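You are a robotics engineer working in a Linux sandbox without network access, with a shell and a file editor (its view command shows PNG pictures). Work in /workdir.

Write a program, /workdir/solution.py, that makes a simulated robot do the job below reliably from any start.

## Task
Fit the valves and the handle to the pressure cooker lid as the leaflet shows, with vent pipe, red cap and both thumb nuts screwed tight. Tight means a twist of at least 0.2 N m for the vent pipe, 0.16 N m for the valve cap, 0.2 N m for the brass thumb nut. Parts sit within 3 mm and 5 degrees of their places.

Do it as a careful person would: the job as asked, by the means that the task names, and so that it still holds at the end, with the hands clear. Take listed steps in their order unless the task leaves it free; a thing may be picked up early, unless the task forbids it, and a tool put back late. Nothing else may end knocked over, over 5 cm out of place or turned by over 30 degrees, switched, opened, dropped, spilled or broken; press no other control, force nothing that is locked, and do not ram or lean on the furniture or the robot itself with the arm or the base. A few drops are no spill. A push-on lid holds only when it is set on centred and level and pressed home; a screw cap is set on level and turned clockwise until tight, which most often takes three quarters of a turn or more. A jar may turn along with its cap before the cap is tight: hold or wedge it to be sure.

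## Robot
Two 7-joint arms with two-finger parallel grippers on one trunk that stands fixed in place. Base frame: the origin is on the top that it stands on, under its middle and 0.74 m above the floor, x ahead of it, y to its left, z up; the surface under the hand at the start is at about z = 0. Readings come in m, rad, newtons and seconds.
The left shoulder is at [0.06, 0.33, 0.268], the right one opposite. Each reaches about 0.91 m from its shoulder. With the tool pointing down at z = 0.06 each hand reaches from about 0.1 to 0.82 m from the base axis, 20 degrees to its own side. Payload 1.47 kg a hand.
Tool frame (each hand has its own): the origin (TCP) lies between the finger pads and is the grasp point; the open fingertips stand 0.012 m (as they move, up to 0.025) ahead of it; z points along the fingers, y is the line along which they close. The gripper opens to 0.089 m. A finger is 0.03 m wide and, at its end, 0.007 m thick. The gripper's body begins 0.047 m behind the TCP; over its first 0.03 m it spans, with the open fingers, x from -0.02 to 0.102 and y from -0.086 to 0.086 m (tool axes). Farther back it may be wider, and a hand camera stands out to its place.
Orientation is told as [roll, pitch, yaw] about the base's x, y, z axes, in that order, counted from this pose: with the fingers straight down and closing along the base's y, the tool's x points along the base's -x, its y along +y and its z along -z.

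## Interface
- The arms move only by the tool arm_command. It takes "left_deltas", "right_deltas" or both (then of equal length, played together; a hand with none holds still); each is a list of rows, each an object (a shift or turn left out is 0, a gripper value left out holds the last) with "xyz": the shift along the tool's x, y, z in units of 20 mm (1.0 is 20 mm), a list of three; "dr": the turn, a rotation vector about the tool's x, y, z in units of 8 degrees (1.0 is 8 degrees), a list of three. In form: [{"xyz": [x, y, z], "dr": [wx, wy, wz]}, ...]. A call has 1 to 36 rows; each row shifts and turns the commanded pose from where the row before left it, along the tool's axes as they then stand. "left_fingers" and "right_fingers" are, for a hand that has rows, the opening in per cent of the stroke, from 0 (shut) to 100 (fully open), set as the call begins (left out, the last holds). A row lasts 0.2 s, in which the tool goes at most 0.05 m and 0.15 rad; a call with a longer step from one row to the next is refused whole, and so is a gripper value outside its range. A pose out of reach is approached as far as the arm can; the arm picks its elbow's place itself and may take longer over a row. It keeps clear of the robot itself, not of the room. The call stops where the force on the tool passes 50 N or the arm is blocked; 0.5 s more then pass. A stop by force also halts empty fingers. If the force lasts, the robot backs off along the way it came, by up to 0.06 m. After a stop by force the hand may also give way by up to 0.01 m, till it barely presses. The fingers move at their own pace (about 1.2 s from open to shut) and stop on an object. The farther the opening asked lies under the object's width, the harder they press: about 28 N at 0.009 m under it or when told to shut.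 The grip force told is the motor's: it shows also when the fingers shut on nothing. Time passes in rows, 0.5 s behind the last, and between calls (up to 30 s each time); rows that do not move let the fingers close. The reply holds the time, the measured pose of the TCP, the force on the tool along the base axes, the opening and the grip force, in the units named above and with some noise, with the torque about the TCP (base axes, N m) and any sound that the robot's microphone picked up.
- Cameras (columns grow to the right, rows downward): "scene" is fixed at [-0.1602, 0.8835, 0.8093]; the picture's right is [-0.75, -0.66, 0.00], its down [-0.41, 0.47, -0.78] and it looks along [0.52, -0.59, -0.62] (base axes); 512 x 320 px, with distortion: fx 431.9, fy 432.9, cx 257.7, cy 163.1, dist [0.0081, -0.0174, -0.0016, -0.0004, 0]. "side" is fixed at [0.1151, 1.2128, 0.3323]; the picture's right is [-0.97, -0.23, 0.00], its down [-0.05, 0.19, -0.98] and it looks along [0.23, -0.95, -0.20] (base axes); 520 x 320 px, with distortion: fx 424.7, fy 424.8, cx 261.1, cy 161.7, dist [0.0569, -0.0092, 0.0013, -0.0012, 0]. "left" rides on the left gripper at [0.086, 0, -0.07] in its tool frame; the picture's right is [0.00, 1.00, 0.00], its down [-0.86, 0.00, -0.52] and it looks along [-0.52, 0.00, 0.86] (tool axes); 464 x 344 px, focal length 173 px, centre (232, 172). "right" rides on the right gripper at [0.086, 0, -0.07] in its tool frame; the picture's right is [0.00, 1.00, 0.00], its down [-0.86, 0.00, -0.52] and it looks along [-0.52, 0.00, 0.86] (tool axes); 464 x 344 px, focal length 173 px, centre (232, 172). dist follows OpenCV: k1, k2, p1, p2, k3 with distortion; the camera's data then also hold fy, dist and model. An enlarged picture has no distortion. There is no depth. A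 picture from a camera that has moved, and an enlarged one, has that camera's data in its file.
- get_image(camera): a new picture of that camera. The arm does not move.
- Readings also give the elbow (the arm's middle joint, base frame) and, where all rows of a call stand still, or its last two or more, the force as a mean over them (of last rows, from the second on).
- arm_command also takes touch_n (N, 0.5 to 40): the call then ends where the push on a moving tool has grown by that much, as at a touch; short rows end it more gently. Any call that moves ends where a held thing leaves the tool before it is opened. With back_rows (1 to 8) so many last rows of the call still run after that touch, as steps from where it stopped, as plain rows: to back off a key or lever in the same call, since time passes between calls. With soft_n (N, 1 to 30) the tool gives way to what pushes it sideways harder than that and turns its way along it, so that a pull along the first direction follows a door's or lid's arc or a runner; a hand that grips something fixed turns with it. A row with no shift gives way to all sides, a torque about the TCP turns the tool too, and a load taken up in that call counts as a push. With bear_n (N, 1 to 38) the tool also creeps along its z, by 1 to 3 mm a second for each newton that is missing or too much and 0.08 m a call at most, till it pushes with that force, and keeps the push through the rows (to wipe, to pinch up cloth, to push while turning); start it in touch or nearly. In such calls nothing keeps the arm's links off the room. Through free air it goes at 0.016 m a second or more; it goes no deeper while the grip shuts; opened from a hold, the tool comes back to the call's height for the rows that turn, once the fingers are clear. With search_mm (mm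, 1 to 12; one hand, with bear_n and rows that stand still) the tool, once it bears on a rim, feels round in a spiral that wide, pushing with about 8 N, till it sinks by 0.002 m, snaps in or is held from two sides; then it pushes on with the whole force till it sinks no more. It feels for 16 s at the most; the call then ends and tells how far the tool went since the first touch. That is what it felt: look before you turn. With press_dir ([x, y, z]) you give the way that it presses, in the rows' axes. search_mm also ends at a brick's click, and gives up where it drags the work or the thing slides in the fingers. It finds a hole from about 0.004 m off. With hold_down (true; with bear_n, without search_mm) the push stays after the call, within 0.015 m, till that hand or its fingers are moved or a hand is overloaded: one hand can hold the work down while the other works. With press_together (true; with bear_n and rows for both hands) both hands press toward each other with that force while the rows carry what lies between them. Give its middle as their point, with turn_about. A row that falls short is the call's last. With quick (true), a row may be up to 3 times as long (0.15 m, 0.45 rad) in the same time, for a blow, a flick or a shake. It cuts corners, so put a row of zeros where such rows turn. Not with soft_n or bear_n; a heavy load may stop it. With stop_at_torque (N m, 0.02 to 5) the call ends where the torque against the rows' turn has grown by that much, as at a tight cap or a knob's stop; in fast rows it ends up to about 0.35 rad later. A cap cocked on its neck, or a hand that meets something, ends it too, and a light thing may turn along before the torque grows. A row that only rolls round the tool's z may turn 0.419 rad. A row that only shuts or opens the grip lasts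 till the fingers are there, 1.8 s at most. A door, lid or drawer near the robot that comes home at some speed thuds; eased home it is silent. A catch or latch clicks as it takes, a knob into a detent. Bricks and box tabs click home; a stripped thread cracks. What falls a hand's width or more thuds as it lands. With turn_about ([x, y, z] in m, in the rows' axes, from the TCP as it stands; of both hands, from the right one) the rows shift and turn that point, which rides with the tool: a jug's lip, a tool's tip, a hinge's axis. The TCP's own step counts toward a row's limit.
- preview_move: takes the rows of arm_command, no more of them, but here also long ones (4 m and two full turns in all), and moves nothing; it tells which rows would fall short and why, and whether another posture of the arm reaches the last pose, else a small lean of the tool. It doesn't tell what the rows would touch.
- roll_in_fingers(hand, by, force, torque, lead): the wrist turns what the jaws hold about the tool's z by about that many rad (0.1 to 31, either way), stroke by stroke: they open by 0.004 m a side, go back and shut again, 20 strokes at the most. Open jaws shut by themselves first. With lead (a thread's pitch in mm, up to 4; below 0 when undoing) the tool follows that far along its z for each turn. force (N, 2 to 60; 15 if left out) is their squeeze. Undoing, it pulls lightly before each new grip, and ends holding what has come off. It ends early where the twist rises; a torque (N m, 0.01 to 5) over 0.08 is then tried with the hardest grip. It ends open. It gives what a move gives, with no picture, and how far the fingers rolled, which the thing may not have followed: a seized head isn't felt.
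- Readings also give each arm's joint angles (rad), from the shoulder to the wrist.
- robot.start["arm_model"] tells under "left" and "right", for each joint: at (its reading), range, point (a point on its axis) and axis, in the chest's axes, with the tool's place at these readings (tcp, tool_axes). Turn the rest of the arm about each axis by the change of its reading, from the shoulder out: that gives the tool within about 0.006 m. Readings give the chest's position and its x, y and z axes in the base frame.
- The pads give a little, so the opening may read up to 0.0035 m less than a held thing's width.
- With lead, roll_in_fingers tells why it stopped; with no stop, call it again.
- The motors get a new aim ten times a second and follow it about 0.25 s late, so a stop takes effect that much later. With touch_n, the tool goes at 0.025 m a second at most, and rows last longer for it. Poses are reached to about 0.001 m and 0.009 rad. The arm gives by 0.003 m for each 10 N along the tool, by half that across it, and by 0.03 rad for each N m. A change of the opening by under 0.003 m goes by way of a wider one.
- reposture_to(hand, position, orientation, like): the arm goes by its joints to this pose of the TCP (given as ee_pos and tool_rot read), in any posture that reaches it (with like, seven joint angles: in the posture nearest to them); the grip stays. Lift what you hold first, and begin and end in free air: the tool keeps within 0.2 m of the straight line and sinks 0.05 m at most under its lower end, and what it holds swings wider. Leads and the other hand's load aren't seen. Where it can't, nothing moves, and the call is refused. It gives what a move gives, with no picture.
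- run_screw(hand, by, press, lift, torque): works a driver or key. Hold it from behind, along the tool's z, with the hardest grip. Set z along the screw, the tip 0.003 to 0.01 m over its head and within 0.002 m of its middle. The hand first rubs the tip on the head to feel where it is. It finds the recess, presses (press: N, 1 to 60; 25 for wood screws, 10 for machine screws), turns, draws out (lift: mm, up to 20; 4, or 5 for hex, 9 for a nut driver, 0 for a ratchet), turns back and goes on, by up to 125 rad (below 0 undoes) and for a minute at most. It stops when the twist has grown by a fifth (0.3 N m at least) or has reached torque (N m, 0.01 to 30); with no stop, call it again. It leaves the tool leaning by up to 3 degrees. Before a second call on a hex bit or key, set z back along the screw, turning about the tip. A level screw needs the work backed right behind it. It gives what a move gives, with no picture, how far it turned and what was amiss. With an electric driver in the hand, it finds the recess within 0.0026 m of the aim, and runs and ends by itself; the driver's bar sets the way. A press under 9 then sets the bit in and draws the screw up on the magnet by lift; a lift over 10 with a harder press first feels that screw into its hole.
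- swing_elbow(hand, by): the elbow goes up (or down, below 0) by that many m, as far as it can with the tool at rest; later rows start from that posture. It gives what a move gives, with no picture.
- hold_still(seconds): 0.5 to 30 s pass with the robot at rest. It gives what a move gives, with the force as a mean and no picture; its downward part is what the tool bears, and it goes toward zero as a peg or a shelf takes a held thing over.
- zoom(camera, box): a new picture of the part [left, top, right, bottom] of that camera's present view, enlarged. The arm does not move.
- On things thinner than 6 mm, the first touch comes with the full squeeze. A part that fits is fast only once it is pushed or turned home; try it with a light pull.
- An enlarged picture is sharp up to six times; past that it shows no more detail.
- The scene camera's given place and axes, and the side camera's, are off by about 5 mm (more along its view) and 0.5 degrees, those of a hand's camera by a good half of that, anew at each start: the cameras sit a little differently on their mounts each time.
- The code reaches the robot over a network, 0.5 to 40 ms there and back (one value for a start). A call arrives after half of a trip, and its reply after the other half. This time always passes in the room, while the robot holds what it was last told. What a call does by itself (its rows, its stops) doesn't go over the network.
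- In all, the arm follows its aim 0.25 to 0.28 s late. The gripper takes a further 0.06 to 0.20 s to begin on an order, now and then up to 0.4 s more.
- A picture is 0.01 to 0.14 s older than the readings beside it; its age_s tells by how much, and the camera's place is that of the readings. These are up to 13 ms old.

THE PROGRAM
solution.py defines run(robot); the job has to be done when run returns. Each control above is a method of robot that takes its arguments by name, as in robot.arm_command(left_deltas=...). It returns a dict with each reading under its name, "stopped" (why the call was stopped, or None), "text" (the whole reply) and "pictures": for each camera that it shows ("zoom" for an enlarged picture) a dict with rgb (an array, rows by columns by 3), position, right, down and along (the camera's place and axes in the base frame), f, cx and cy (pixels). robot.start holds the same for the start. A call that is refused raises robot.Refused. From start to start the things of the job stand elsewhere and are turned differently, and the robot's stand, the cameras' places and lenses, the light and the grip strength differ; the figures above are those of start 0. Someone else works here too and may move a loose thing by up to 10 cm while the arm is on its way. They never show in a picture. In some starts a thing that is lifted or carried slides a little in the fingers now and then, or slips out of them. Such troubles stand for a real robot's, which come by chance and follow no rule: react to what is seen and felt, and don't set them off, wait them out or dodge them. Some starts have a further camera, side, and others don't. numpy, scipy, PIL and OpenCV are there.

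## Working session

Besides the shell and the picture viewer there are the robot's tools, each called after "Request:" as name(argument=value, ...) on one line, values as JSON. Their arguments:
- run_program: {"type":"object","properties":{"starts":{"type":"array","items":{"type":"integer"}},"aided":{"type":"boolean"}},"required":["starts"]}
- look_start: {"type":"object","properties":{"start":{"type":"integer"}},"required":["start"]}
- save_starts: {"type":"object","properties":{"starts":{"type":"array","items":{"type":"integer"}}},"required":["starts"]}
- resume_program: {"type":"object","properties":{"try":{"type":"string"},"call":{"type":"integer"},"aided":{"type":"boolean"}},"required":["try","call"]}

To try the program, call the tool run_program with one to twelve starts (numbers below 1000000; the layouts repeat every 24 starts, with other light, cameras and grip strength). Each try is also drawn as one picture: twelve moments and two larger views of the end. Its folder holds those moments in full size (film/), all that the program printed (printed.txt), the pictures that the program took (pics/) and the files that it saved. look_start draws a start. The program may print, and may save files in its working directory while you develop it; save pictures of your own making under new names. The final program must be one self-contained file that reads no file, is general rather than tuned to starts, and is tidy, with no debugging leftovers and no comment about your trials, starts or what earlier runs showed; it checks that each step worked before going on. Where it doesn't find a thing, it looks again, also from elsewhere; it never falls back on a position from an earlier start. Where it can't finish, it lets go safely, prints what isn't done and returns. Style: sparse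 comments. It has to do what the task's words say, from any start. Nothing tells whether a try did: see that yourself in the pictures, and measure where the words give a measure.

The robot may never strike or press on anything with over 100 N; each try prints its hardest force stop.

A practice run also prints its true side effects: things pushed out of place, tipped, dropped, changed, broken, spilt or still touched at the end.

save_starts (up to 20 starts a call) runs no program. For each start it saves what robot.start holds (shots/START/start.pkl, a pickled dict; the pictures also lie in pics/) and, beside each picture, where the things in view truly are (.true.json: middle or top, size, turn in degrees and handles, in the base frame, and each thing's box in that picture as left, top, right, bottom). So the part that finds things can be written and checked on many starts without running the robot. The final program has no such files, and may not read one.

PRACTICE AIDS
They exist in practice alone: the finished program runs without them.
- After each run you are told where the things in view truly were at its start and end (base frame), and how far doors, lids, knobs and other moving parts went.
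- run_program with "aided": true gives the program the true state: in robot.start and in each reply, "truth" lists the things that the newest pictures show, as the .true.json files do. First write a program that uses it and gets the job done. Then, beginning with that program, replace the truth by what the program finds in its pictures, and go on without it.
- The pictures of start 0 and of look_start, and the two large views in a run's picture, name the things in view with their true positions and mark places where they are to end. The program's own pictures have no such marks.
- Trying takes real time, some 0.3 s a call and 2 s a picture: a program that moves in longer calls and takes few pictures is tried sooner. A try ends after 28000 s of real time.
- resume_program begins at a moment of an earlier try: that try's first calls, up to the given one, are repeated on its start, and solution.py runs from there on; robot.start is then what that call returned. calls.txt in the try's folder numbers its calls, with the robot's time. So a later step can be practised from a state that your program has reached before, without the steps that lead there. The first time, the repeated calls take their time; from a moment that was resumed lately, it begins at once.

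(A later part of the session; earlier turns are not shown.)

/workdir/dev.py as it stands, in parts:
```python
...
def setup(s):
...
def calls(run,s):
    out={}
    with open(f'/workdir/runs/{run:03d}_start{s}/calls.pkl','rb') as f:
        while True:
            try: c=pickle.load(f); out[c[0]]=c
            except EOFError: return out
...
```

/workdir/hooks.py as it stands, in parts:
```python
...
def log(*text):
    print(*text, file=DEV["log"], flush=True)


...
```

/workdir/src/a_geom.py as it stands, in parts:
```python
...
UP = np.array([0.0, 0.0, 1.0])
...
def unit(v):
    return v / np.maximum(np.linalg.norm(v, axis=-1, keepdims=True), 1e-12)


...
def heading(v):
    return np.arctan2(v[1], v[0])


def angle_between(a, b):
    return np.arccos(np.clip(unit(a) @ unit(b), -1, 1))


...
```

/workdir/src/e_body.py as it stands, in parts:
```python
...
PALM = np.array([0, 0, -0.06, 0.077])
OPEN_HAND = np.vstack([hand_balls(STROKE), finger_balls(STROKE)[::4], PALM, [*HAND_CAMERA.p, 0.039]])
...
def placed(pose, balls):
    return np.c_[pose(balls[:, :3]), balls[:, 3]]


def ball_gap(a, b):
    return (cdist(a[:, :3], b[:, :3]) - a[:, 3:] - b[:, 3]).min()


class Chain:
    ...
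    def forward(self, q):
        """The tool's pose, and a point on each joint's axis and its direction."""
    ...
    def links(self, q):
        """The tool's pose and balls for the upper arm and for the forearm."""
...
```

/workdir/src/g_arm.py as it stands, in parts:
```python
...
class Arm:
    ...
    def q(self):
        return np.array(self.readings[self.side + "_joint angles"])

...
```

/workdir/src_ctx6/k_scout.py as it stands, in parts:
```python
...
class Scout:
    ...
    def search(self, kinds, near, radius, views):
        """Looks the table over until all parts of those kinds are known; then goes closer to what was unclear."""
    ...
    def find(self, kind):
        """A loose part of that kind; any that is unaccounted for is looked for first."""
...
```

```bash
cd /workdir; cat src/l_job.py; cat stress.py why.py
```

```text
# ---------------------------------------------------------------- the job

class Job:
    def __init__(self, robot):
        self.room, readings = Room(), dict(robot.start)
        self.arms = [Arm(robot, side, self.room, readings) for side in ("left", "right")]
        self.arms[0].other, self.arms[1].other = self.arms[::-1]
        self.scout = Scout(self.room, self.arms)
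        self.tightened = set()

    def hold_course(self, arm, thing, options):
        def hidden(tool):
            return self.room.gap_to_things(beads(thing.middle, tool(HAND_CAMERA.p) + 0.02 * UP, 0, 12)[2:], [thing]) < 0.004

        width = span(held(thing, options[0][1][1]))
        options = [(cost + 2 * hidden(poses[1]), poses) for cost, poses in options]
        for penalty, spare in (0, 0.016), (1.5, 0.008):
            course = arm.best(options, width + spare, [thing], width - 0.006)
            if course:
                return course._replace(cost=course.cost + penalty)
        return None

    def site_course(self, arm, step, load):
        yaws = (0, np.pi) if step.kind == "handle" else YAWS
        options = placings(load, self.room.site(step, step.rise + 0.004), yaws, step.meets - step.rise + 0.027)
        return arm.best(options, span(load) + 0.008, step.marks)

    def direct(self, thing, step):
        """The cheapest hold in which the same arm can bring a part to its place."""
        rated, options = [], stance(thing.pose) == 0 and axial_holds(thing)
        for arm in self.arms:
            course = options and arm.calibrated and self.hold_course(arm, thing, options)
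            onward = course and self.site_course(arm, step, held(thing, course.poses[1]))
            if onward:
                rated.append((course.cost + onward.cost + 2 * arm.whim(), course))
        return min(rated, key=lambda r: r[0])[1] if rated else None

    def indirect(self, thing, righting):
        groups = other_holds(thing, self.room.level(thing.middle), righting)
        courses = [self.hold_course(arm, thing, options) for arm in self.arms for options in groups]
        return sorted(filter(None, courses), key=lambda course: course.cost)

    def promising(self, thing, pose, step):
        """Whether a part could be fitted, or turned further up, if it had that pose."""
        true, thing.pose = thing.pose, pose
        found = self.indirect(thing, True) if stance(pose) else self.direct(thing, step)
        thing.pose = true
        return bool(found)

    def plan(self, thing, step):
        """A way to take a part; and, unless it can go straight to its place, where to put it down first."""
        course = self.direct(thing, step)
        if course:
            return course, None
        usual = Thing(thing.kind, Pose(UP * (GRIPS[thing.kind].tips[0] + fingertip(0.025)), TOOL_DOWN))
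        fitters = [arm.chain.shoulder for arm in self.arms if arm.calibrated and self.site_course(arm, step, usual)]
        if not fitters:
            raise Failed(f"the place for the {step.name} is out of reach")
        spots = self.room.free_spots((thing.middle + self.room.site(step).p) / 2, thing.shape.reach, fitters, [thing])
        for righting in (True, False) if stance(thing.pose) else (False,):
            courses = self.indirect(thing, righting)[:4]
            for spot, course in product(spots, courses):
                load = held(thing, course.poses[1])
                rest = resting(load).shifted(spot)
                for yaws in YAWS[::2, None] if stance(rest) == 1 or thing.kind == "handle" else [YAWS]:
                    placing = course.arm.best(placings(load, rest, yaws), course.width, [thing])
                    if placing and placing.cost < 1.5:
                        if self.promising(thing, Pose(rest.p, placing.poses[1].R @ load.pose.R), step):
                            return course, (spot, yaws)
        self.room.forget(thing)
        raise Failed(f"no way to take hold of the {thing.kind}")

    def grasp(self, course, thing):
        arm, shape, width = course.arm, thing.shape, course.width
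        arm.fingers(min(width, arm.width))
        arm.travel(course)
        arm.fingers(width)
        tips = placed(course.poses[1], finger_balls(round(width, 3)))[:, 2].min()
        rise = max(0, thing.pose(shape.corners)[:, 2].max() - tips) + 0.004
        if arm.move(course.poses[1].shifted(UP * (rise + 0.006)), touch_n=5):
            raise Failed(f"the hand met something above the {thing.kind}")
        view = arm.look(thing.middle, shape.reach + 0.012)
        seen, support = locate(view, shape, thing.pose, 0.006)
        trace("take " + thing.kind, view, (shape, seen), support=support, d=(seen(shape.middle) - thing.middle) * 1000, p=seen(shape.middle) * 1000)
        if support < 0.4:
            self.room.forget(thing)
            raise Failed(f"the {thing.kind} is not where it was")
        thing.pose, goal = seen, seen @ thing.pose.inverse() @ course.poses[1]
        arm.move(goal.shifted(UP * rise))
        arm.settle(goal.shifted(UP * rise), within=0.8 * MM)
        if arm.move(goal, step=0.004, touch_n=4) and arm.pose.p[2] > goal.p[2] + 1.5 * MM:
            raise Failed(f"the fingers met something beside the {thing.kind}")
        arm.settle(goal, within=0.7 * MM, tries=2)
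        if thing.kind == "washer" and self.room.gap_to_things(arm.tips(goal, span(held(thing, goal))), [thing]) < 2 * MM:
            arm.move(goal.shifted(-0.004 * UP), step=0.001, touch_n=2)
        arm.fingers(0)
        load = held(thing, goal)
        if abs(arm.width - span(load)) > 0.003:
            arm.fingers(width)
            raise Failed(f"the fingers did not close on the {thing.kind}")
        load.pose.p += arm.pose.inverse()(goal.p) * [1, 0, 1]
        arm.load, arm.gripped = load, arm.width

    def take(self, course, thing):
        arm = course.arm
        self.grasp(course, thing)
        self.room.forget(thing)
        arm.load.pose, _ = measure_load(arm, look_at_load(arm), [2 * MM, 2 * MM, 0, 0, 0, 0], np.eye(3))
        if self.room.from_lid(thing.middle) < LID.radius and not arm.lift_off():
            arm.let_go()
            raise Failed(f"the {thing.kind} is fast on the lid")
        arm.lift()

    def put_down(self, arm, place=None):
        """Puts what is held on the table, at a planned spot and yaws or else wherever there is room."""
        load, room = arm.load, self.room
        places = [(spot, YAWS) for spot in room.free_spots(arm.pose.p, load.shape.reach, [arm.chain.shoulder])]
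        for spot, yaws in [place] * bool(place) + places:
            course = arm.best(placings(load, resting(load).shifted(spot), yaws), span(load) + 0.016)
            if course:
                break
        else:
            raise Failed(f"no room to put the {load.kind} down")
        arm.travel(course)
        follow_load(arm, look_at_load(arm))
        [(_, (_, goal))] = placings(load, resting(load).shifted(spot), [arm.yaw])
        arm.move(goal.shifted(0.012 * UP), touch_n=4)
        arm.move(goal.shifted(-0.005 * UP), step=0.001, touch_n=2)
        if arm.pose.p[2] > goal.p[2] + 0.03:
            room.keep_off.append(spot)
            raise Failed(f"something is in the way where the {load.kind} was to be put down")
        thing = arm.give_up_load()
        thing.pose.p[2] = -thing.shape.lowest(thing.pose.R)
        room.loose.append(thing)
        arm.let_go()

    def fetch(self, step):
        """Gets a step's part into a hand that can fit it, by way of the table if it must be turned or handed over."""
        for _ in range(5):
            thing = self.scout.find(step.kind)
            course = self.direct(thing, step)
            self.scout.examine(thing, [course.arm] if course else self.arms, yaw_of(course.poses[1]) if course else 0)
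            course, place = self.plan(thing, step)
            trace("plan", side=course.arm.side, cost=course.cost, place=place[0] if place else "direct")
            self.take(course, thing)
            if not place:
                return course.arm
            self.put_down(course.arm, place)
        raise Failed(f"the {step.kind} can't be brought into a good hold")

    def aim(self, arm, step):
        """Goes above the load's place and looks at both; returns the tool's pose with the load home."""
        load, scout, room = arm.load, self.scout, self.room
        if len(step.marks) > 1:
            scout.align_lid(*[scout.visit(arm, name) for name in step.marks])
        course = self.site_course(arm, step, load)
        if not course:
            raise Failed(f"the place for the {step.name} is out of reach")
        arm.travel(course)
        if len(step.marks) > 1:
            views = look_at_load(arm)
        else:
            views = [arm.look((arm.pose(load.middle) + room.site(step, step.meets).p) / 2, 0.038)]
            scout.align_lid(scout.sight(arm, step.marks[0], views[0]))
        if not follow_load(arm, views):
            raise Failed(f"the {step.kind} has slid in the fingers")
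        site, now = room.site(step), arm.pose @ load.pose
        R = aligning(now.axis, UP) @ now.R
        if step.kind == "handle":
            R = site.R @ about_z(np.pi * (site.R[:, 0] @ now.R[:, 0] < 0))
        return Pose(site.p, R) @ load.pose.inverse()

    def set_on(self, arm, step):
        """Brings the load onto its fitting, far enough for it to stay there."""
        load = arm.load

        def height():
            trace("height", part=(self.room.site(step, 0).inverse() @ arm.pose @ load.pose).p * 1000)
            return arm.pose(load.pose.p)[2] - LID.height

        for _ in range(4):
            goal = self.aim(arm, step)
            above = goal.shifted(UP * (step.meets - step.rise + 0.0025))
            arm.move(above)
            arm.settle(above, load.pose(HANDLE_HOLES) if step.kind == "handle" else load.pose.p)
            trace("above", part=(self.room.site(step, 0).inverse() @ arm.pose @ load.pose).p * 1000)
            for push in 3, 5, 7:
                if height() > step.sits + 1.5 * MM:
                    arm.move(goal.shifted(-0.002 * UP), step=0.002, touch_n=push)
            if height() > step.enters:
                arm.command([{}, {}], bear_n=10, search_mm=4)
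            views = look_at_load(arm)
            load.pose, _ = measure_load(arm, views, [0, 0.5 * MM, 3 * MM, 0, 0.02, 0], views[0].tool.R)
            if height() < step.enters:
                return self.scout.align_lid(([*step.spot, 0], arm.pose(load.pose.p)))
            arm.move(goal.shifted(UP * (step.meets - step.rise + 0.03)))
        raise Failed(f"the {step.kind} does not go onto its fitting")

    def screw(self, arm, step, height):
        """Screws the gripped part down from that height until it is tight; takes it off if it jams or doesn't take."""
        load, wrench = arm.load, Wrench(arm, step, height)
        tight = wrench.tighten()
        trace("screwed", tight=tight, start=height * 1000, end=wrench.height * 1000)
        if tight and wrench.height < step.rise + 2 * MM:
            return self.tightened.add(step.name)
        wrench.undo()
        if arm.lift_off():
            arm.load = load
        raise Failed(f"the {step.name} does not screw home")

    def look_over(self, step, arms):
        """How a part sits on its fitting, if it was last seen there. If all is well, it counts as fitted."""
        room = self.room
        last = room.last_seen.get(step.kind) if step.kind in self.scout.missing() else None
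        if last is None or np.linalg.norm((last - room.site(step).p)[:2]) > 0.06:
            return None
        seen = self.scout.inspect(step, arms)
        if seen and (is_on(step, seen) and step.name in self.tightened if step.pitch else is_home(step, seen)):
            self.scout.align_lid(([*step.spot, 0], room.site(step, 0)(seen.p)))
            room.on_lid[step.name] = SHAPES[step.kind], room.lid.inverse() @ room.site(step)
        return seen

    def fit(self, step):
        """Fits a part, from wherever an earlier attempt has left it."""
        room = self.room
        seen = self.look_over(step, [arm for arm in self.arms if arm.calibrated])
        if step.name in room.on_lid:
            return
        self.tightened.discard(step.name)
        if seen and step.pitch and is_on(step, seen):
            thing = Thing(step.kind, room.site(step, 0).shifted(room.lid.R @ seen.p))
            course = self.direct(thing, step)
            if not course:
                raise Failed(f"the {step.name} is out of reach")
            arm, height = course.arm, seen.p[2]
            self.grasp(course, thing)
        else:
            if seen:
                room.loose.append(Thing(step.kind, room.site(step, 0) @ seen))
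            arm, height = self.fetch(step), step.sits
            self.set_on(arm, step)
        if step.pitch:
            self.screw(arm, step, height)
        arm.let_go()
        self.look_over(step, [arm])
        if step.name not in room.on_lid:
            raise Failed(f"the {step.name} is not home")

    def withdraw(self):
        """Brings both hands clear of what is on the table, and empties them."""
        for arm in self.arms:
            if not arm.load and arm.readings[arm.side + "_finger_force"] > 5:
                arm.fingers(arm.width + 0.007)
            if self.room.gap_to_things(arm.tips(arm.pose, arm.width)) < 0.025:
                arm.lift()
        for arm in self.arms:
            if arm.load:
                self.put_down(arm)

    def persist(self, action, *arguments, tries=7):
        """Repeats an action until it works, from a fresh look after each setback."""
        failure = None
        for attempt in range(tries):
            for arm in self.arms:
                arm.setbacks, arm.refused = attempt, arm.refused if attempt else []
            try:
                if failure:
                    self.withdraw()
                    self.scout.find_lid()
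                return action(*arguments)
            except Failed as setback:
                failure = setback
                trace("SETBACK", why=str(setback))
        raise failure

    def prepare(self):
        for arm in self.arms:
            self.scout.calibrate(arm)
        self.scout.search(set(SHAPES), self.room.lid.p, 0.48, 7)
        for arm in self.arms:
            self.scout.calibrate(arm)

    def stand_clear(self):
        self.withdraw()
        for arm in self.arms:
            arm.make_way(np.array([[*self.room.lid.p, 0.17]]))


def run(robot):
    job = Job(robot)
    try:
        job.scout.get_bearings(robot.start["pictures"])
        job.persist(job.scout.find_lid, tries=3)
        job.persist(job.prepare)
        for step in STEPS:
            trace("=====", step=step.name)
            job.persist(job.fit, step)
    except Failed as failure:
        left = ", ".join(step.name for step in STEPS if step.name not in job.room.on_lid)
        print(f"Not done: {left} ({failure}).")
    try:
        if job.room.lid:
            job.stand_clear()
    except Failed as failure:
        print(f"The hands are not clear: {failure}.")
"""stress.py LO HI: whole job on a fake robot; seeds >= 24 move and topple parts"""
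exec(open('/workdir/dev.py').read())
from multiprocessing import Pool
import traceback
LOG=[]
def trace(tag,*a,**k):
    if tag in('SETBACK','BLOCKED'): LOG.append(k.get('why','blocked'))
    if tag=='plan' and not isinstance(k['place'],str): LOG.append('via')
class Stub:
    def __init__(s,arm): s.tool=arm.pose; s.pose=arm.pose@HAND_CAMERA
class Bot:
    class Refused(Exception): pass
    def __init__(s,arms): s.arms={a.side:a for a in arms}; s.n=0; s.span=0
    def reading(s,a,q,pose):
        return {a.side+'_joint angles':q,a.side+'_ee_pos':pose.p,a.side+'_tool_rot':Rotation.from_matrix(pose.R@TOOL_DOWN).as_euler('xyz'),a.side+'_contact_force':[0,0,0],'stopped':None}
    def reposture_to(s,hand,position,orientation,like):
        s.n+=1; a=s.arms[hand]
        if min(ball_gap(a.balls(q),a.other.balls()) for q in a.between(a.q,np.array(like)))<0.012: LOG.append('CLOSE')
        return s.reading(a,like,Pose(position,Rotation.from_euler('xyz',orientation).as_matrix()@TOOL_DOWN))
    def hold_still(s,seconds): return {}
    def arm_command(s,**k):
        side='left' if 'left_deltas' in k else 'right'; a=s.arms[side]; pose=a.pose; q=a.q
        for r in k[side+'_deltas']:
            pose=pose@Pose(np.array(r.get('xyz',[0,0,0]))*0.02,turn(np.array(r.get('dr',[0,0,0]))*np.radians(8)))
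            q2=a.chain.inverse(pose,q); q=q if q2 is None else q2
        out=s.reading(a,q,pose)
        if side+'_fingers' in k: w=k[side+'_fingers']/100*STROKE; out[side+'_gripper_width']=w if w else s.span
        return out
Arm.look=lambda s,at=None,r=0: Stub(s)
locate=lambda v,shape,pose,w:(pose,1)
measure_load=lambda arm,*a:(arm.load.pose,1)
follow_load=lambda *a:True
Scout.sight=lambda s,arm,name,view=None:(s.room.on_lid[name][1].p,(s.room.lid@s.room.on_lid[name][1]).p)
def _examine(s,thing,arms,yaw):
    if len(two_views(arms,thing.middle,thing.shape.reach+0.005,yaw))<2: LOG.append('oneview')
Scout.examine=_examine
def _inspect(s,step,arms):
    site=s.room.site(step)
    if len(two_views(arms,site(SHAPES[step.kind].middle),SHAPES[step.kind].reach,arms[0].yaw))<2: raise Failed('no good view')
    return Pose(UP*step.rise) if step.name in s.done else None
Scout.inspect=_inspect
def _find_lid(s):
    c=s.cheapest(viewpoints(s.room.lid(UP*LID.height),np.array((-0.03,0,0.22))))
    if c: c.arm.travel(c)
Scout.find_lid=_find_lid
def _search(s,kinds,*a): s.room.loose+= [t for t in s.lost if t.kind in kinds]; s.lost.clear()
Scout.search=_search
_grasp=Job.grasp
def grasp(s,course,thing):
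    course.arm.robot.span=span(held(thing,course.poses[1])); _grasp(s,course,thing)
Job.grasp=grasp
_plan=Job.plan
def plan(s,thing,step):
    try: return _plan(s,thing,step)
    except Failed: s.scout.lost.append(thing); LOG.append(f'[{thing.kind} {stance(thing.pose)} at {(thing.middle*1000).round()}]'); raise
Job.plan=plan
_set_on=Job.set_on
def set_on(s,arm,step):
    lid=s.room.lid; _set_on(s,arm,step); s.room.lid=lid; s.scout.done.add(step.name)
Job.set_on=set_on
def _tighten(s): s.height=s.step.rise; return True
Wrench.tighten=_tighten
def world(seed):
    room,arms=setup(seed%24); job=Job.__new__(Job); job.room,job.arms,job.tightened=room,arms,set(); job.scout=Scout(room,arms); job.scout.done=set(); job.scout.lost=[]
    bot=Bot(arms); rnd=np.random.default_rng(seed)
    for a in arms: a.robot=bot; a.bias=np.zeros(3); a.calibrated=True
    for th in room.loose:
        if th.kind in('board','washer'): continue
        th.pose=squared(th.kind,th.pose); th.pose.p[2]-=min(0,th.pose.p[2]+th.shape.lowest(th.pose.R))
    for th in room.loose:
        if seed<24 or th.kind=='board' or rnd.random()>0.4: continue
        for _ in range(50):
            R=about_z(rnd.uniform(0,7))
            if th.kind!='washer' and rnd.random()<0.35:
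                R=R@(turn([np.pi/2,0,0]) if th.kind=='handle' else about_y(np.pi/2*(1+(th.kind in('cap','nut') and rnd.random()<0.4))))
            p=th.middle+about_z(rnd.uniform(0,7))@[rnd.uniform(0.04,0.1),0,0]; pose=Pose(p-R@th.shape.middle,R); pose.p[2]=-th.shape.lowest(R)
            B=np.c_[pose(th.shape.corners)+UP*0.003,np.zeros(len(th.shape.corners))]
            gap=min(s.distance(q.inverse()(B[:,:3])).min() for s,q in room.solids([th]))
            if gap>0.015 and room.on_table(B[:,:3],0.03).all() and room.gap_to_leaflet(B)>0.03 and ball_gap(B,np.vstack([MAST]+[a.chain.column for a in arms]))>0.02:
                th.pose=pose; break
    return job,bot
def one(seed):
    LOG.clear(); t0=time.time(); job,bot=world(seed); res='ok'
    try:
        for step in STEPS:
            n=len(LOG); job.persist(job.fit,step,tries=4)
            if LOG[n:]: LOG.insert(n,step.name[:6].upper())
        job.stand_clear()
    except Failed as e: res=f'FAILED {step.name}'
    except Exception: res=traceback.format_exc()[-600:]
    text=[]
    for l in LOG:
        if not text or text[-1]!=l: text.append(l)
    return f'{seed} {res} n={bot.n} {time.time()-t0:.0f}s '+'; '.join(text)[:260]
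if __name__=='__main__':
    seeds=range(int(sys.argv[1]),int(sys.argv[2])) if sys.argv[1]!='s' else list(map(int,sys.argv[2:]))
    for line in Pool(2).imap(one,seeds): print(line,flush=True)
"""why.py SEED STEPINDEX [nth]: why holds fail"""
import sys
src=open('/workdir/stress.py').read().split("if __name__")[0]; exec(src)
job,bot=world(int(sys.argv[1])); room=job.room; k=int(sys.argv[2]); step=STEPS[k]
th=[t for t in room.loose if t.kind==step.kind][int(sys.argv[3]) if len(sys.argv)>3 else 0]
for st in STEPS[:k]: room.on_lid[st.name]=(SHAPES[st.kind],Pose([*st.spot,LID.height+st.rise]))
room.loose=[t for t in room.loose if t is th or t.kind not in [s.kind for s in STEPS[:min(k,5)]]]
print(th.middle,'axis',th.pose.axis,'x',th.pose.R[:,0],[ (t.kind,(t.middle*1000).round()) for t in room.loose if t is not th and np.linalg.norm(t.middle-th.middle)<0.15])
H='fing hand leaf wall mast col'.split(); K='lwall lleaf llow lmast locol lcol self black'.split()
groups=([axial_holds(th)] if not stance(th.pose) else other_holds(th,room.level(th.middle),True))+other_holds(th,room.level(th.middle),False)
for g in groups:
    for a in job.arms:
        c=Counter(); best=-1
        for cost,poses in g:
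            w=span(held(th,poses[1]))+0.008; G=np.min([a.hand_gaps(p,w,[th]) for p in poses],axis=0)
            if G.min()<0: c[H[G.argmin()]]+=1; best=max(best,G.min()); continue
            if a.postures(poses): c['OK']+=1; continue
            q=a.chain.inverse(poses[1])
            if q is None or abs(q[6])>2.65: c['ik']+=1
            else: G=np.array(a.link_gaps(q)); c[K[G.argmin()] if G.min()<0 else 'hover']+=1
        print(f'lean {np.degrees(angle_between(g[0][1][1].axis,-UP)):.0f}',a.side[0],dict(c),round(best*1000),end=' | ')
    print()
```

```bash
cd /workdir; cat t7.py; echo ------; cat t8.py; echo ------; cat t9.py; echo -----; cat dev.py; echo ----; cat hooks.py; cat build.py
```

```text
from dev import *
import re
def parts(arm,q,qo):
    _,ou,of=arm.other.chain.links(qo); pose,up,fo=arm.chain.links(q); h=placed(pose,OPEN_HAND)
    mine=dict(cam=np.vstack([h[:4],h[-1:]]),wrist=np.vstack([h[4:10],fo[9:]]),fingers=h[10:-1],fore=fo[:9])
    theirs=dict(ocol=arm.other.chain.column,obend=ou[:3],oup=ou[3:],ofore=of,col=arm.chain.column,bend=up[:3],mast=MAST)
    return {a+'-'+b:ball_gap(x,y) for a,x in mine.items() for b,y in theirs.items() if (a,b) not in [('fore','bend'),('fore','col')]}
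ok=[]
for d in sorted(glob.glob('runs/021_*'))+sorted(glob.glob('runs/022_*')):
    run,s=map(int,re.findall(r'\d+',d)); room,arms=setup(s%24); A={a.side:a for a in arms}; C=calls(run,s); L=open(d+'/log.txt').read()
    bad={int(n) for n in re.findall(r'\[(\d+)\] t=.*would meet',L)}
    for n,(k,side,ctl,arg,r) in C.items():
        if ctl in('arm_command','reposture_to'):
            a=A[side]; p=parts(a,np.array(r[side+'_joint angles']),np.array(r[a.other.side+'_joint angles']))
            if n in bad: print('MEET',s,n,{k:round(v*1000) for k,v in p.items() if v<0.06})
            elif not bad&set(range(n-2,n+3)): ok.append((s,n,p))
    for l in L.split('\n'):
        m=re.search(r'REFUSED (\w+).*? q=\[([^]]*)\].*? q=\[([^]]*)\].*other=\[([^]]*)\]',l)
        if m:
            q0,q1,qo=(np.array(m.group(i).split(),float) for i in (2,3,4)); p=parts(A[m.group(1)],q1,qo)
            if min(p.values())>0 and min(p.values())<0.06: print('REF',s,l[:7],{k:round(v*1000) for k,v in p.items() if v<0.06})
for k in ok[0][2]:
    seen={}
    for s,n,p in sorted(ok,key=lambda r:r[2][k]): seen.setdefault(s,(round(p[k]*1000),s,n))
    v=[x for x in list(seen.values())[:5] if x[0]<70]
    if v: print(k,v)
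------
from dev import *
import re
def near(arm,q):
    pose,up,fo=arm.chain.links(q); h=placed(pose,OPEN_HAND); col=np.vstack([arm.chain.column,arm.other.chain.column]); out={}
    for k,b in dict(wrist=h[4:8],plug=h[8:10],link6=fo[9:],knuckle=h[10:24],finger=h[24:-1],cam=np.vstack([h[:4],h[-1:]])).items():
        D=cdist(b[:,:3],col[:,:3])-b[:,3:]-col[:,3]; i,j=np.unravel_index(D.argmin(),D.shape); out[k]=(round(D.min()*1000),int(i),int(j)%13)
    return out
ok=[];done=set()
for d in sorted(glob.glob('runs/021_*'))+sorted(glob.glob('runs/022_*')):
    run,s=map(int,re.findall(r'\d+',d)); room,arms=setup(s%24); A={a.side:a for a in arms}; C=calls(run,s); L=open(d+'/log.txt').read()
    bad={int(n) for n in re.findall(r'\[(\d+)\] t=.*would meet',L)}
    for n,(k,side,ctl,arg,r) in C.items():
        if ctl in('arm_command','reposture_to'):
            a=A[side]; p=near(a,np.array(r[side+'_joint angles']))
            if n in bad:
                if not bad&set(range(n-4,n)): print('MEET',s,n,{k:v for k,v in p.items() if v[0]<50})
            elif not bad&set(range(n-3,n+4)): ok.append((s,n,p))
    for l in L.split('\n'):
        m=re.search(r'REFUSED (\w+).*? q=\[([^]]*)\].*? q=\[([^]]*)\].*other=\[([^]]*)\]',l)
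        if m:
            p=near(A[m.group(1)],np.array(m.group(3).split(),float))
            if min(v[0] for v in p.values())<50: print('REF',s,l[:7],{k:v for k,v in p.items() if v[0]<50})
for k in ok[0][2]:
    seen={}
    for s,n,p in sorted(ok,key=lambda r:r[2][k]): seen.setdefault(s,(p[k],s,n))
    print(k,list(seen.values())[:5])
------
from dev import *
import re
ok=[];badp=[]
for d in sorted(glob.glob('runs/021_*'))+sorted(glob.glob('runs/022_*')):
    run,s=map(int,re.findall(r'\d+',d)); room,arms=setup(s%24); A={a.side:a for a in arms}; C=calls(run,s); L=open(d+'/log.txt').read()
    bad={int(n) for n in re.findall(r'\[(\d+)\] t=.*would meet',L)}
    def local(a,q):
        col=np.vstack([a.chain.column[:11],a.other.chain.column[:11]]); return a.chain.forward(q)[0].inverse()(col[:,:3])
    for n,(k,side,ctl,arg,r) in C.items():
        if ctl in('arm_command','reposture_to'):
            P=local(A[side],np.array(r[side+'_joint angles']))
            if n in bad:
                if not bad&set(range(n-4,n)): badp.append((s,n,P))
            elif not bad&set(range(n-3,n+4)) and np.linalg.norm(P-[0,0,-0.07],axis=1).min()<0.2: ok.append((s,n,P))
    for l in L.split('\n'):
        m=re.search(r'\[(\d+)\] REFUSED (\w+).*? q=\[([^]]*)\].*? q=\[([^]]*)\].*other=\[([^]]*)\]',l)
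        if m:
            P=local(A[m.group(2)],np.array(m.group(4).split(),float))
            if np.linalg.norm(P-[0,0,-0.07],axis=1).min()<0.18: badp.append((s,int(m[1]),P))
B=np.array([b[2] for b in badp]); O=np.array([o[2] for o in ok]); res=[]
for x in np.arange(-0.03,0.031,0.005):
  for z in np.arange(-0.12,0.0,0.005):
    for y in (0,0.01,0.02,0.03):
      f=lambda P: np.minimum(*[np.linalg.norm(P-[x,s*y,z],axis=2).min(1) for s in(-1,1)])
      b,o=f(B),f(O); res.append((o.min()-b.max(),x,y,z,b,np.sort(o)[:6]))
for r in sorted(res,key=lambda r:-r[0])[:4]: print(np.round(np.array(r[:4])*1000),np.round(r[4]*1000),np.round(r[5]*1000))
print([b[:2] for b in badp])
-----
import glob,pickle,json,time,sys,os
for f in sorted(glob.glob('/workdir/src/*.py')): exec(compile(open(f).read(),f,'exec'))
def note(*a,**k): pass
def trace(*a,**k): pass
np.set_printoptions(suppress=True, precision=3, linewidth=170)
def truth(s): return json.load(open(f'/workdir/shots/{s}/pics/000_scene.true.json'))['things']
def start(s): return pickle.load(open(f'/workdir/shots/{s}/start.pkl','rb'))
def dots(im,uv,c=(0,255,255),k=1,r=12):
    for u in uv:
        if np.abs(u).max()<3000: cv2.circle(im,tuple((((u+0.5)*k-0.5)*16).round().astype(int)),r,c,-1,cv2.LINE_AA,4)
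def sheet(tiles,cols,name='m.png',scale=1):
    h=max(t.shape[0] for t in tiles); w=max(t.shape[1] for t in tiles); M=np.zeros((h*((len(tiles)+cols-1)//cols),w*cols,3),np.uint8)
    for k,t in enumerate(tiles):
        if t.ndim==2: t=np.dstack([t]*3)
        M[k//cols*h:k//cols*h+t.shape[0],k%cols*w:k%cols*w+t.shape[1]]=t
    if scale!=1: M=cv2.resize(M,None,fx=scale,fy=scale,interpolation=cv2.INTER_AREA)
    cv2.imwrite('/workdir/'+name,M[...,::-1])
KINDS={'fibre washer':'washer','pressure weight':'weight','valve plunger':'plunger','lid handle':'handle','vent pipe':'vent pipe','valve cap':'cap','brass thumb nut':'nut','valve parts board':'board'}
def true_things(tr):
    out=[]
    for t in tr:
        if t['name'] in KINDS:
            k=KINDS[t['name']]; R=about_z(np.radians(t['yaw']))@about_y(np.radians(t['tilt']))
            th=Thing(k,Pose([0,0,0],R)); th.pose=Pose(np.array(t['centre'])-R@th.shape.middle,R)
            th.pose.p[2]=t['foot_top_z'][0]-th.shape.lowest(R)
            out.append(th)
    return out
def setup(s):
    st=start(s); room=Room(); rd=dict(st)
    arms=[Arm(None,h,room,rd) for h in ('left','right')]; arms[0].other,arms[1].other=arms[1],arms[0]
    for cam in ('scene','left','right'): room.map.add(View(st['pictures'][cam]))
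    room.views=[a.view_of(st['pictures'][a.side]) for a in arms]
    room.read_map()
    T={t['name']:t for t in truth(s)}
    room.lid=Pose([*T['cooker lid']['centre'][:2],0],about_z(np.radians(T['cooker lid']['yaw'])))
    room.loose=true_things(truth(s))
    return room,arms
def pic(run,n):
    d=glob.glob(f'/workdir/runs/{run:03d}_*')[0]; calls=[int(l.split()[0]) for l in open(d+'/calls.txt') if l.split()[-1] in('zoom','get_image')]
    f=sorted([x for x in glob.glob(f'{d}/pics/*.png') if '/000_' not in x],key=lambda x:int(os.path.basename(x).split('_')[0]))[calls.index(n)]
    p=json.load(open(f[:-4]+'.json')); p={k:(np.array(v) if isinstance(v,list) else v) for k,v in p.items()}
    p['rgb']=cv2.imread(f)[...,::-1].copy(); return p
def views(run,s):
    d=pickle.load(open(f'/workdir/runs/{run:03d}_start{s}/data.pkl','rb')); out=[]
    for e in d['views']:
        R=e['pose'][1]
        v=View(dict(rgb=e['rgb'],f=e['f'][0],cx=e['centre'][0]+.5,cy=e['centre'][1]+.5,right=R[:,0],down=R[:,1],along=R[:,2],position=e['pose'][0]))
        v.blind,v.wood,v.grey,v.tag,v.spot=e['blind'],e['wood'],e['grey'],e['tag'],e.get('spot'); out.append(v)
    return out,Pose(*d['lid'])

class Fake:
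    class Refused(Exception): pass
    def __init__(s,arms): s.arms={a.side:a for a in arms}; s.n=0; s.len=0
    def reposture_to(s,hand,position,orientation,like):
        s.n+=1; s.len+=np.abs(np.array(like)-s.arms[hand].q).max()
        return {hand+'_joint angles':like,hand+'_ee_pos':np.array(position),hand+'_tool_rot':orientation,'stopped':None}
def fake(s):
    room,arms=setup(s); f=Fake(arms)
    for a in arms: a.robot=f; a.bias=np.zeros(3)
    return room,arms,f
def pics(run,s):
    d=f'/workdir/runs/{run:03d}_start{s}'; calls=[int(l.split()[0]) for l in open(d+'/calls.txt') if l.split()[-1] in('zoom','get_image')]
    F=sorted([x for x in glob.glob(f'{d}/pics/*.png') if '/000_' not in x],key=lambda x:int(os.path.basename(x).split('_')[0]))
    return dict(zip(calls,F))
def load_pic(f):
    p=json.load(open(f[:-4]+'.json')); p={k:(np.array(v) if isinstance(v,list) else v) for k,v in p.items()}
    p['rgb']=cv2.imread(f)[...,::-1].copy(); return p
def calls(run,s):
    out={}
    with open(f'/workdir/runs/{run:03d}_start{s}/calls.pkl','rb') as f:
        while True:
            try: c=pickle.load(f); out[c[0]]=c
            except EOFError: return out
def mounts(run,s):
    import re
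    C=calls(run,s); out={}
    for l in open(f'/workdir/runs/{run:03d}_start{s}/log.txt'):
        m=re.match(r' \[(\d+)\] calibrated x=\[([^\]]*)\]',l)
        if m: x=np.array(m[2].split(),float)/1000; out[C[int(m[1])][1]]=Pose(x[:3],turn(x[3:6]))
    return out
----


# ---- dev hooks
import pickle, time, traceback
DEV = {"n": 0, "shots": 0, "t0": time.time(), "log": open("log.txt", "w"), "truth": None, "calls": open("calls.pkl", "wb")}
np.set_printoptions(suppress=True, precision=2, linewidth=170)


def log(*text):
    print(*text, file=DEV["log"], flush=True)


def note(arm, control, arguments, reply):
    DEV["n"] += 1
    r, s = arm.readings, arm.side
    pickle.dump((DEV["n"], s, control, {k: v for k, v in arguments.items()}, {k: v for k, v in r.items() if k not in ("pictures", "truth", "text", "arm_model")}), DEV["calls"])
    DEV["calls"].flush()
    if reply.get("truth"):
        DEV["truth"] = reply["truth"]
        now = {t["name"][-8:] + str(sum(u["name"] == t["name"] for u in reply["truth"][:i]) or ""): (np.round(np.array(t["centre"]) * 1000).astype(int).tolist(), t["tilt"]) for i, t in enumerate(reply["truth"])}
        old = DEV.setdefault("old", {})
        changed = {k: v for k, v in now.items() if old.get(k) != v}
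        old.update(now)
        if changed:
            log(f"      truth {changed}")
    if control in ("zoom", "get_image"):
        return
    extra = {k: v for k, v in arguments.items() if not k.endswith("deltas") and k not in ("hand", "position", "orientation", "like", "seconds")}
    rest = [l for l in reply["text"].split("\n") if not l.startswith(("left_", "right_", "t:", "chest", "right joints", "left joints"))]
    if control != "hold_still" or rest:
        log(f"   [{DEV['n']}] t={r['t']:.0f} {s[0]} {control[:9]} {extra} p={arm.pose.p*1000} w={arm.width*1000:.1f} F={r[s+'_contact_force']} M={r[s+'_moment']}", *rest)


def trace(tag, view=None, *items, **values):
    values = {k: (bool(v) if isinstance(v, np.bool_) else v) for k, v in values.items()}
    text = " ".join(f"{k}={np.round(v, 2) if not isinstance(v, (str, bool, np.bool_)) else v}" for k, v in values.items())
    log(f" [{DEV['n']}] {tag} {text}" + (f" real={time.time()-DEV['t0']:.0f}" if tag == "=====" else ""))
    if view is not None:
        im = view.rgb.copy()
        im[view.blind > 0] //= 2
        for shape, pose in items:
            for u in view.outline(shape, pose)[1]:
                if np.abs(u).max() < 3000:
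                    cv2.circle(im, tuple((u * 16).round().astype(int)), 10, (0, 255, 255), -1, cv2.LINE_AA, 4)
        cv2.putText(im, f"{DEV['n']} {tag}", (4, 16), 0, 0.55, (255, 255, 0), 1)
        cv2.imwrite(f"fit_{DEV['n']:04d}_{DEV['shots']:03d}.jpg", im[..., ::-1])
        DEV["shots"] += 1


def refused(arm, control, arguments, refusal):
    q = np.array(arguments.get("like", arm.q))
    pose = arm.chain.forward(q)[0]
    log(f" [{DEV['n']}] REFUSED {arm.side} {refusal} from={arm.pose.p*1000} q={arm.q} to={pose.p*1000} q={q} w={arm.width*1000:.0f} other={arm.other.q}",
        f"gaps={(arm.transit_gaps(q, arm.other.balls())*1000).round()}")


plain_run = run


def run(robot):
    try:
        plain_run(robot)
    except Exception:
        log(traceback.format_exc())
        print(traceback.format_exc()[-400:])
    log("real", time.time() - DEV["t0"])
"""build.py [final] [extra files]: concatenates src/*.py (+ dev hooks unless final) into solution.py"""
import glob,sys,re
final='final' in sys.argv
text=''.join(open(f).read() for f in sorted(glob.glob('/workdir/src/*.py')))
if final:
    text='\n'.join(l for l in text.split('\n') if not re.match(r'\s*(note|trace)\(',l))
else:
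    text+=open('/workdir/hooks.py').read()
    for f in sys.argv[1:]: text+=open('/workdir/'+f).read()
compile(text,'solution.py','exec')
open('/workdir/solution.py','w').write(text)
print(len(text.split('\n')),'lines')
```

```bash
cd /workdir; cat > t12.py <<'E'
from dev import *
import re
ok=[];badp=[]
for d in sorted(glob.glob('runs/021_*'))+sorted(glob.glob('runs/022_*')):
    run,s=map(int,re.findall(r'\d+',d)); room,arms=setup(s%24); A={a.side:a for a in arms}; C=calls(run,s); L=open(d+'/log.txt').read()
    bad={int(n) for n in re.findall(r'\[(\d+)\] t=.*would meet',L)}
    def info(a,q,w):
        pose=a.chain.forward(q)[0]; c=min((a,a.other),key=lambda b:np.linalg.norm((b.chain.shoulder-pose.p)[:2])); foot=c.chain.shoulder*[1,1,0]
        u=unit((foot-pose.p)*[1,1,0]); _,up,fo=a.chain.links(q)
        return dict(own=c is a,r=round(np.linalg.norm((foot-pose.p)[:2])*1000),z=round(pose.p[2]*1000),az=round(np.degrees(heading(-u))),toward=(pose.R.T@u).round(2),lean=round(np.degrees(angle_between(pose.axis,-UP))),w=round(w*1000),
          palm=round(np.linalg.norm((foot-pose(PALM[:3]))[:2])*1000),fore=round(ball_gap(fo[6:],c.chain.column)*1000),rest=round(1000*ball_gap(placed(pose,np.delete(OPEN_HAND,-2,0)),c.chain.column)),q=q.round(2))
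    for n,(k,side,ctl,arg,r) in C.items():
        if ctl in('arm_command','reposture_to'):
            i=info(A[side],np.array(r[side+'_joint angles']),r[side+'_gripper_width'])
            if n in bad:
                if not bad&set(range(n-4,n)): badp.append((s,n,'meet',i))
            elif not bad&set(range(n-3,n+4)) and i['palm']<145: ok.append((s,n,i))
    for l in L.split('\n'):
        m=re.search(r'\[(\d+)\] REFUSED (\w+).*? q=\[([^]]*)\].*? q=\[([^]]*)\].*other=\[([^]]*)\]',l)
        if m:
            i=info(A[m.group(2)],np.array(m.group(4).split(),float),0)
            if i['palm']<180: badp.append((s,int(m[1]),'ref',i))
for b in badp: print(b[:3],' '.join(f'{k}={v}' for k,v in b[3].items()))
print()
last=None
for o in ok:
    key=(o[0],o[2]['palm']//3,tuple((o[2]['toward']*3).round()))
    if key!=last: print(o[:2],' '.join(f'{k}={v}' for k,v in o[2].items() if k!='q'))
    last=key
E
python3 t12.py | cut -c1-190 | head -60
```

```text
(0, 279, 'meet') own=False r=132 z=46 az=-17 toward=[ 0.53 -0.85  0.  ] lean=0 w=44 palm=132 fore=39 rest=14 q=[ 1.34  0.77  0.04  1.47 -0.03  0.91 -0.45]
(15, 490, 'meet') own=False r=126 z=60 az=9 toward=[-0.59  0.81 -0.  ] lean=0 w=42 palm=126 fore=34 rest=12 q=[ 1.36  0.81  0.03  1.36 -0.03  0.98  0.61]
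(15, 545, 'meet') own=False r=125 z=95 az=9 toward=[-0.58  0.81  0.  ] lean=0 w=42 palm=125 fore=46 rest=11 q=[ 1.37  0.76  0.01  1.33 -0.01  1.05  0.6 ]
(15, 571, 'meet') own=False r=126 z=57 az=9 toward=[-0.59  0.8  -0.  ] lean=0 w=42 palm=126 fore=34 rest=13 q=[ 1.36  0.81  0.02  1.36 -0.02  0.97  0.61]
(22, 10, 'ref') own=True r=125 z=229 az=-40 toward=[-0.57 -0.82 -0.  ] lean=0 w=0 palm=125 fore=103 rest=11 q=[ 0.7  -1.43  0.    2.89  0.    1.68  0.97]
(23, 436, 'meet') own=True r=94 z=57 az=80 toward=[-0.8  -0.17  0.58] lean=36 w=41 palm=129 fore=79 rest=30 q=[ 1.44 -0.38  0.07  3.   -0.02  1.15 -0.06]
(23, 412, 'ref') own=True r=92 z=100 az=80 toward=[-0.8   0.08  0.59] lean=37 w=0 palm=127 fore=86 rest=28 q=[ 1.34 -0.56  0.    2.96  0.02  1.38  0.02]
(23, 525, 'ref') own=True r=92 z=100 az=80 toward=[-0.8   0.08  0.59] lean=37 w=0 palm=127 fore=86 rest=28 q=[ 1.34 -0.56  0.    2.96  0.02  1.38  0.02]
(23, 579, 'ref') own=True r=95 z=102 az=78 toward=[-0.81  0.06  0.58] lean=36 w=0 palm=130 fore=80 rest=30 q=[ 0.89 -0.63  0.5   2.95  0.23  1.41 -0.21]
(23, 602, 'ref') own=True r=94 z=102 az=78 toward=[-0.79 -0.2   0.58] lean=36 w=0 palm=129 fore=89 rest=29 q=[ 1.49 -0.57  0.    2.96 -0.05  1.38 -0.05]
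(23, 663, 'ref') own=True r=95 z=170 az=80 toward=[-0.8  -0.18  0.58] lean=36 w=0 palm=130 fore=112 rest=31 q=[ 0.98 -0.83  0.5   2.83  0.16  1.69 -0.39]
(5, 595, 'meet') own=False r=109 z=64 az=-3 toward=[-0.89  0.2   0.4 ] lean=24 w=42 palm=133 fore=102 rest=24 q=[1.28 0.87 0.   1.27 0.49 1.07 1.29]

(0, 272) own=False r=131 z=103 az=-17 toward=[ 0.53 -0.85  0.  ] lean=0 w=20 palm=131 fore=55 rest=13
(0, 274) own=False r=132 z=66 az=-18 toward=[ 0.54 -0.84  0.01] lean=0 w=44 palm=133 fore=44 rest=15
(0, 300) own=False r=132 z=103 az=-17 toward=[-0.84 -0.54  0.  ] lean=0 w=44 palm=132 fore=55 rest=17
(0, 301) own=False r=130 z=64 az=-17 toward=[-0.85 -0.53 -0.  ] lean=0 w=44 palm=130 fore=40 rest=15
(0, 304) own=False r=132 z=58 az=-17 toward=[-0.85 -0.53  0.01] lean=0 w=44 palm=132 fore=41 rest=17
(0, 306) own=False r=130 z=32 az=-17 toward=[-0.85 -0.53 -0.  ] lean=0 w=44 palm=130 fore=36 rest=15
(1, 280) own=False r=131 z=126 az=97 toward=[ 0.61 -0.79  0.  ] lean=0 w=42 palm=131 fore=67 rest=16
(1, 281) own=False r=132 z=84 az=97 toward=[ 0.61 -0.79 -0.  ] lean=1 w=42 palm=132 fore=46 rest=15
(1, 284) own=False r=131 z=76 az=98 toward=[ 0.61 -0.79  0.  ] lean=0 w=42 palm=131 fore=44 rest=16
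(17, 35) own=True r=140 z=230 az=39 toward=[-0.61  0.79  0.  ] lean=0 w=89 palm=140 fore=106 rest=27
(17, 604) own=False r=128 z=100 az=90 toward=[-0.7   0.71 -0.  ] lean=0 w=33 palm=128 fore=50 rest=23
(17, 615) own=False r=128 z=100 az=91 toward=[-0.7   0.71  0.  ] lean=0 w=26 palm=129 fore=51 rest=23
(17, 710) own=False r=140 z=100 az=78 toward=[ 0.54  0.84 -0.  ] lean=0 w=8 palm=140 fore=60 rest=22
(17, 712) own=False r=141 z=47 az=77 toward=[0.54 0.84 0.  ] lean=0 w=41 palm=141 fore=48 rest=23
(17, 715) own=False r=140 z=42 az=78 toward=[0.54 0.84 0.  ] lean=0 w=41 palm=140 fore=46 rest=21
(17, 717) own=False r=141 z=29 az=77 toward=[0.52 0.85 0.  ] lean=0 w=41 palm=141 fore=47 rest=21
(17, 718) own=False r=140 z=31 az=78 toward=[ 0.54  0.84 -0.01] lean=1 w=41 palm=139 fore=44 rest=21
(22, 151) own=False r=130 z=99 az=55 toward=[0.65 0.76 0.  ] lean=0 w=43 palm=130 fore=52 rest=10
(22, 156) own=False r=131 z=29 az=55 toward=[0.64 0.77 0.  ] lean=0 w=42 palm=132 fore=38 rest=13
(22, 157) own=False r=130 z=28 az=56 toward=[0.65 0.76 0.  ] lean=0 w=27 palm=130 fore=37 rest=10
(22, 160) own=False r=132 z=99 az=55 toward=[0.64 0.77 0.  ] lean=0 w=27 palm=132 fore=54 rest=13
(23, 544) own=True r=94 z=101 az=79 toward=[-0.79 -0.19  0.58] lean=36 w=33 palm=129 fore=88 rest=30
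(23, 632) own=False r=112 z=170 az=76 toward=[-0.88  0.28  0.39] lean=24 w=41 palm=135 fore=145 rest=26
(5, 591) own=False r=111 z=100 az=-3 toward=[-0.89  0.21  0.39] lean=24 w=42 palm=135 fore=111 rest=25
(17, 35) own=True r=141 z=229 az=39 toward=[-0.61  0.8   0.  ] lean=0 w=89 palm=141 fore=106 rest=28
```

```bash
cd /workdir; for s in 0 15 23 5; do grep -E "would meet" runs/021_start$s/log.txt | sed -E 's/ F=.*M=\[[^]]*\]//' | cut -c1-330 | head -2; done; grep REFUSED runs/021_start23/log.txt | cut -c1-420 | head -2;  python3 -c "
import pickle,re,numpy as np
d=pickle.load(open('runs/024_start2/col.pkl','rb'))
for a,c,az,lean,yaw,t in d:
    if lean or (a!=c and yaw<0.6): print(a,c,lean,round(yaw),t[t.find('(row'):][:150])
"
```

```text
   [279] t=428 r arm_comma {'touch_n': 4} p=[186.56 291.58  45.57] w=43.5 right hand out of reach, approached as far as the arm can: row 5 (row 5: the arm would meet the robot's body; short by 0.004 m and 0.0 rad)
   [280] t=428 r arm_comma {} p=[186.56 291.48  45.67] w=43.5 right hand out of reach, approached as far as the arm can: row 1 (row 1: the arm would meet the robot's body; short by 0.013 m and 0.0 rad)
   [490] t=864 l arm_comma {'touch_n': 5} p=[ 182.88 -310.06   59.6 ] w=41.6 left hand out of reach, approached as far as the arm can: row 3 (row 3: the arm would meet the robot's body; short by 0.012 m and 0.0 rad) stops so far: 1, the hardest at 50 N
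   [493] t=865 l arm_comma {} p=[ 183.04 -309.95   59.72] w=41.6 left hand out of reach, approached as far as the arm can: row 1 (row 1: the arm would meet the robot's body; short by 0.018 m and 0.0 rad) stops so far: 1, the hardest at 50 N
   [436] t=873 r arm_comma {'touch_n': 5} p=[  76.55 -237.37   56.83] w=41.1 right hand out of reach, approached as far as the arm can: row 3 (row 3: the arm would meet the robot's body; short by 0.005 m and 0.0 rad)
   [595] t=1132 r arm_comma {} p=[169.76 324.07  64.01] w=41.6 right hand out of reach, approached as far as the arm can: row 1 (row 1: the arm would meet the robot's body; short by 0.005 m and 0.0 rad)
 [410] REFUSED left it found no way there; nothing moved from=[403.62 202.26 233.28] q=[ 0.61 -0.35 -0.29  2.37  0.    1.13 -0.04] to=[356.91  33.13 359.99] q=[ 0.79 -0.19  0.    1.87 -0.    1.47  0.14] w=89 other=[ 0.75 -0.19  0.03  1.87  0.    1.46  1.23] gaps=[ 67. 278. 273. 278. 463. 332. 102. 880. 348. 381. 126. 172. 336. 321. 328. 108. -69.]
 [412] REFUSED right it found no way there; nothing moved from=[194.81 -87.15 217.71] q=[ 0.99 -0.38  0.06  2.42  0.02  1.42  0.61] to=[  78.23 -237.67  100.83] q=[ 1.34 -0.56  0.    2.96  0.02  1.38  0.02] w=33 other=[ 0.53 -0.19 -0.01  1.87  0.    1.47  0.14] gaps=[448. 323. 156. 111. 323.  87.  62. 880.  58.  83. 286. 441.  86.   9.  39. 349. 242.]
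left left 24 0 (row 17: the arm would meet the robot's body; short by 0.006 m and 0.0 rad; no clear posture reaches the last pose from here)
left left 24 3 (row 28: the arm would meet the robot's body; short by 0.005 m and 0.0 rad; no clear posture reaches the last pose from here)
left left 48 0 (row 29: the arm would meet the robot's body; short by 0.007 m and 0.0 rad; no clear posture reaches the last pose from here)
left left 48 3 (row 29: the arm would meet the robot's body; short by 0.004 m and 0.0 rad; no clear posture reaches the last pose from here)
right right 24 0 (row 16: the arm would meet the robot's body; short by 0.004 m and 0.0 rad; no clear posture reaches the last pose from here)
right right 24 3 (row 28: the arm would meet the robot's body; short by 0.005 m and 0.0 rad; no clear posture reaches the last pose from here)
right right 48 0 (row 28: the arm would meet the robot's body; short by 0.003 m and 0.0 rad; no clear posture reaches the last pose from here)
right right 48 3 (row 29: the arm would meet the robot's body; short by 0.005 m and 0.0 rad; no clear posture reaches the last pose from here)
left right 0 0 (row 6: the arm would meet the robot's body; short by 0.004 m and 0.0 rad; no clear posture reaches the last pose from here)
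left right 0 0 (row 6: the arm would meet the robot's body; short by 0.004 m and 0.0 rad; no clear posture reaches the last pose from here)
left right 0 1 (row 7: the arm would meet the other arm; short by 0.004 m and 0.0 rad; no clear posture reaches the last pose from here)
left right 24 0 (row 17: the arm would meet the robot's body; short by 0.004 m and 0.0 rad; no clear posture reaches the last pose from here)
left right 24 3 (row 1: joint 7 at its end (1 is at the shoulder); short by 0.088 m and 0.977 rad; no clear posture reaches the last pose from here)
left right 48 0 (row 28: the arm would meet the robot's body; short by 0.004 m and 0.0 rad; no clear posture reaches the last pose from here)
left right 48 3 (row 1: joint 2, 7 at its end (1 is at the shoulder); short by 0.089 m and 0.977 rad; no clear posture reaches the last pose from here)
```

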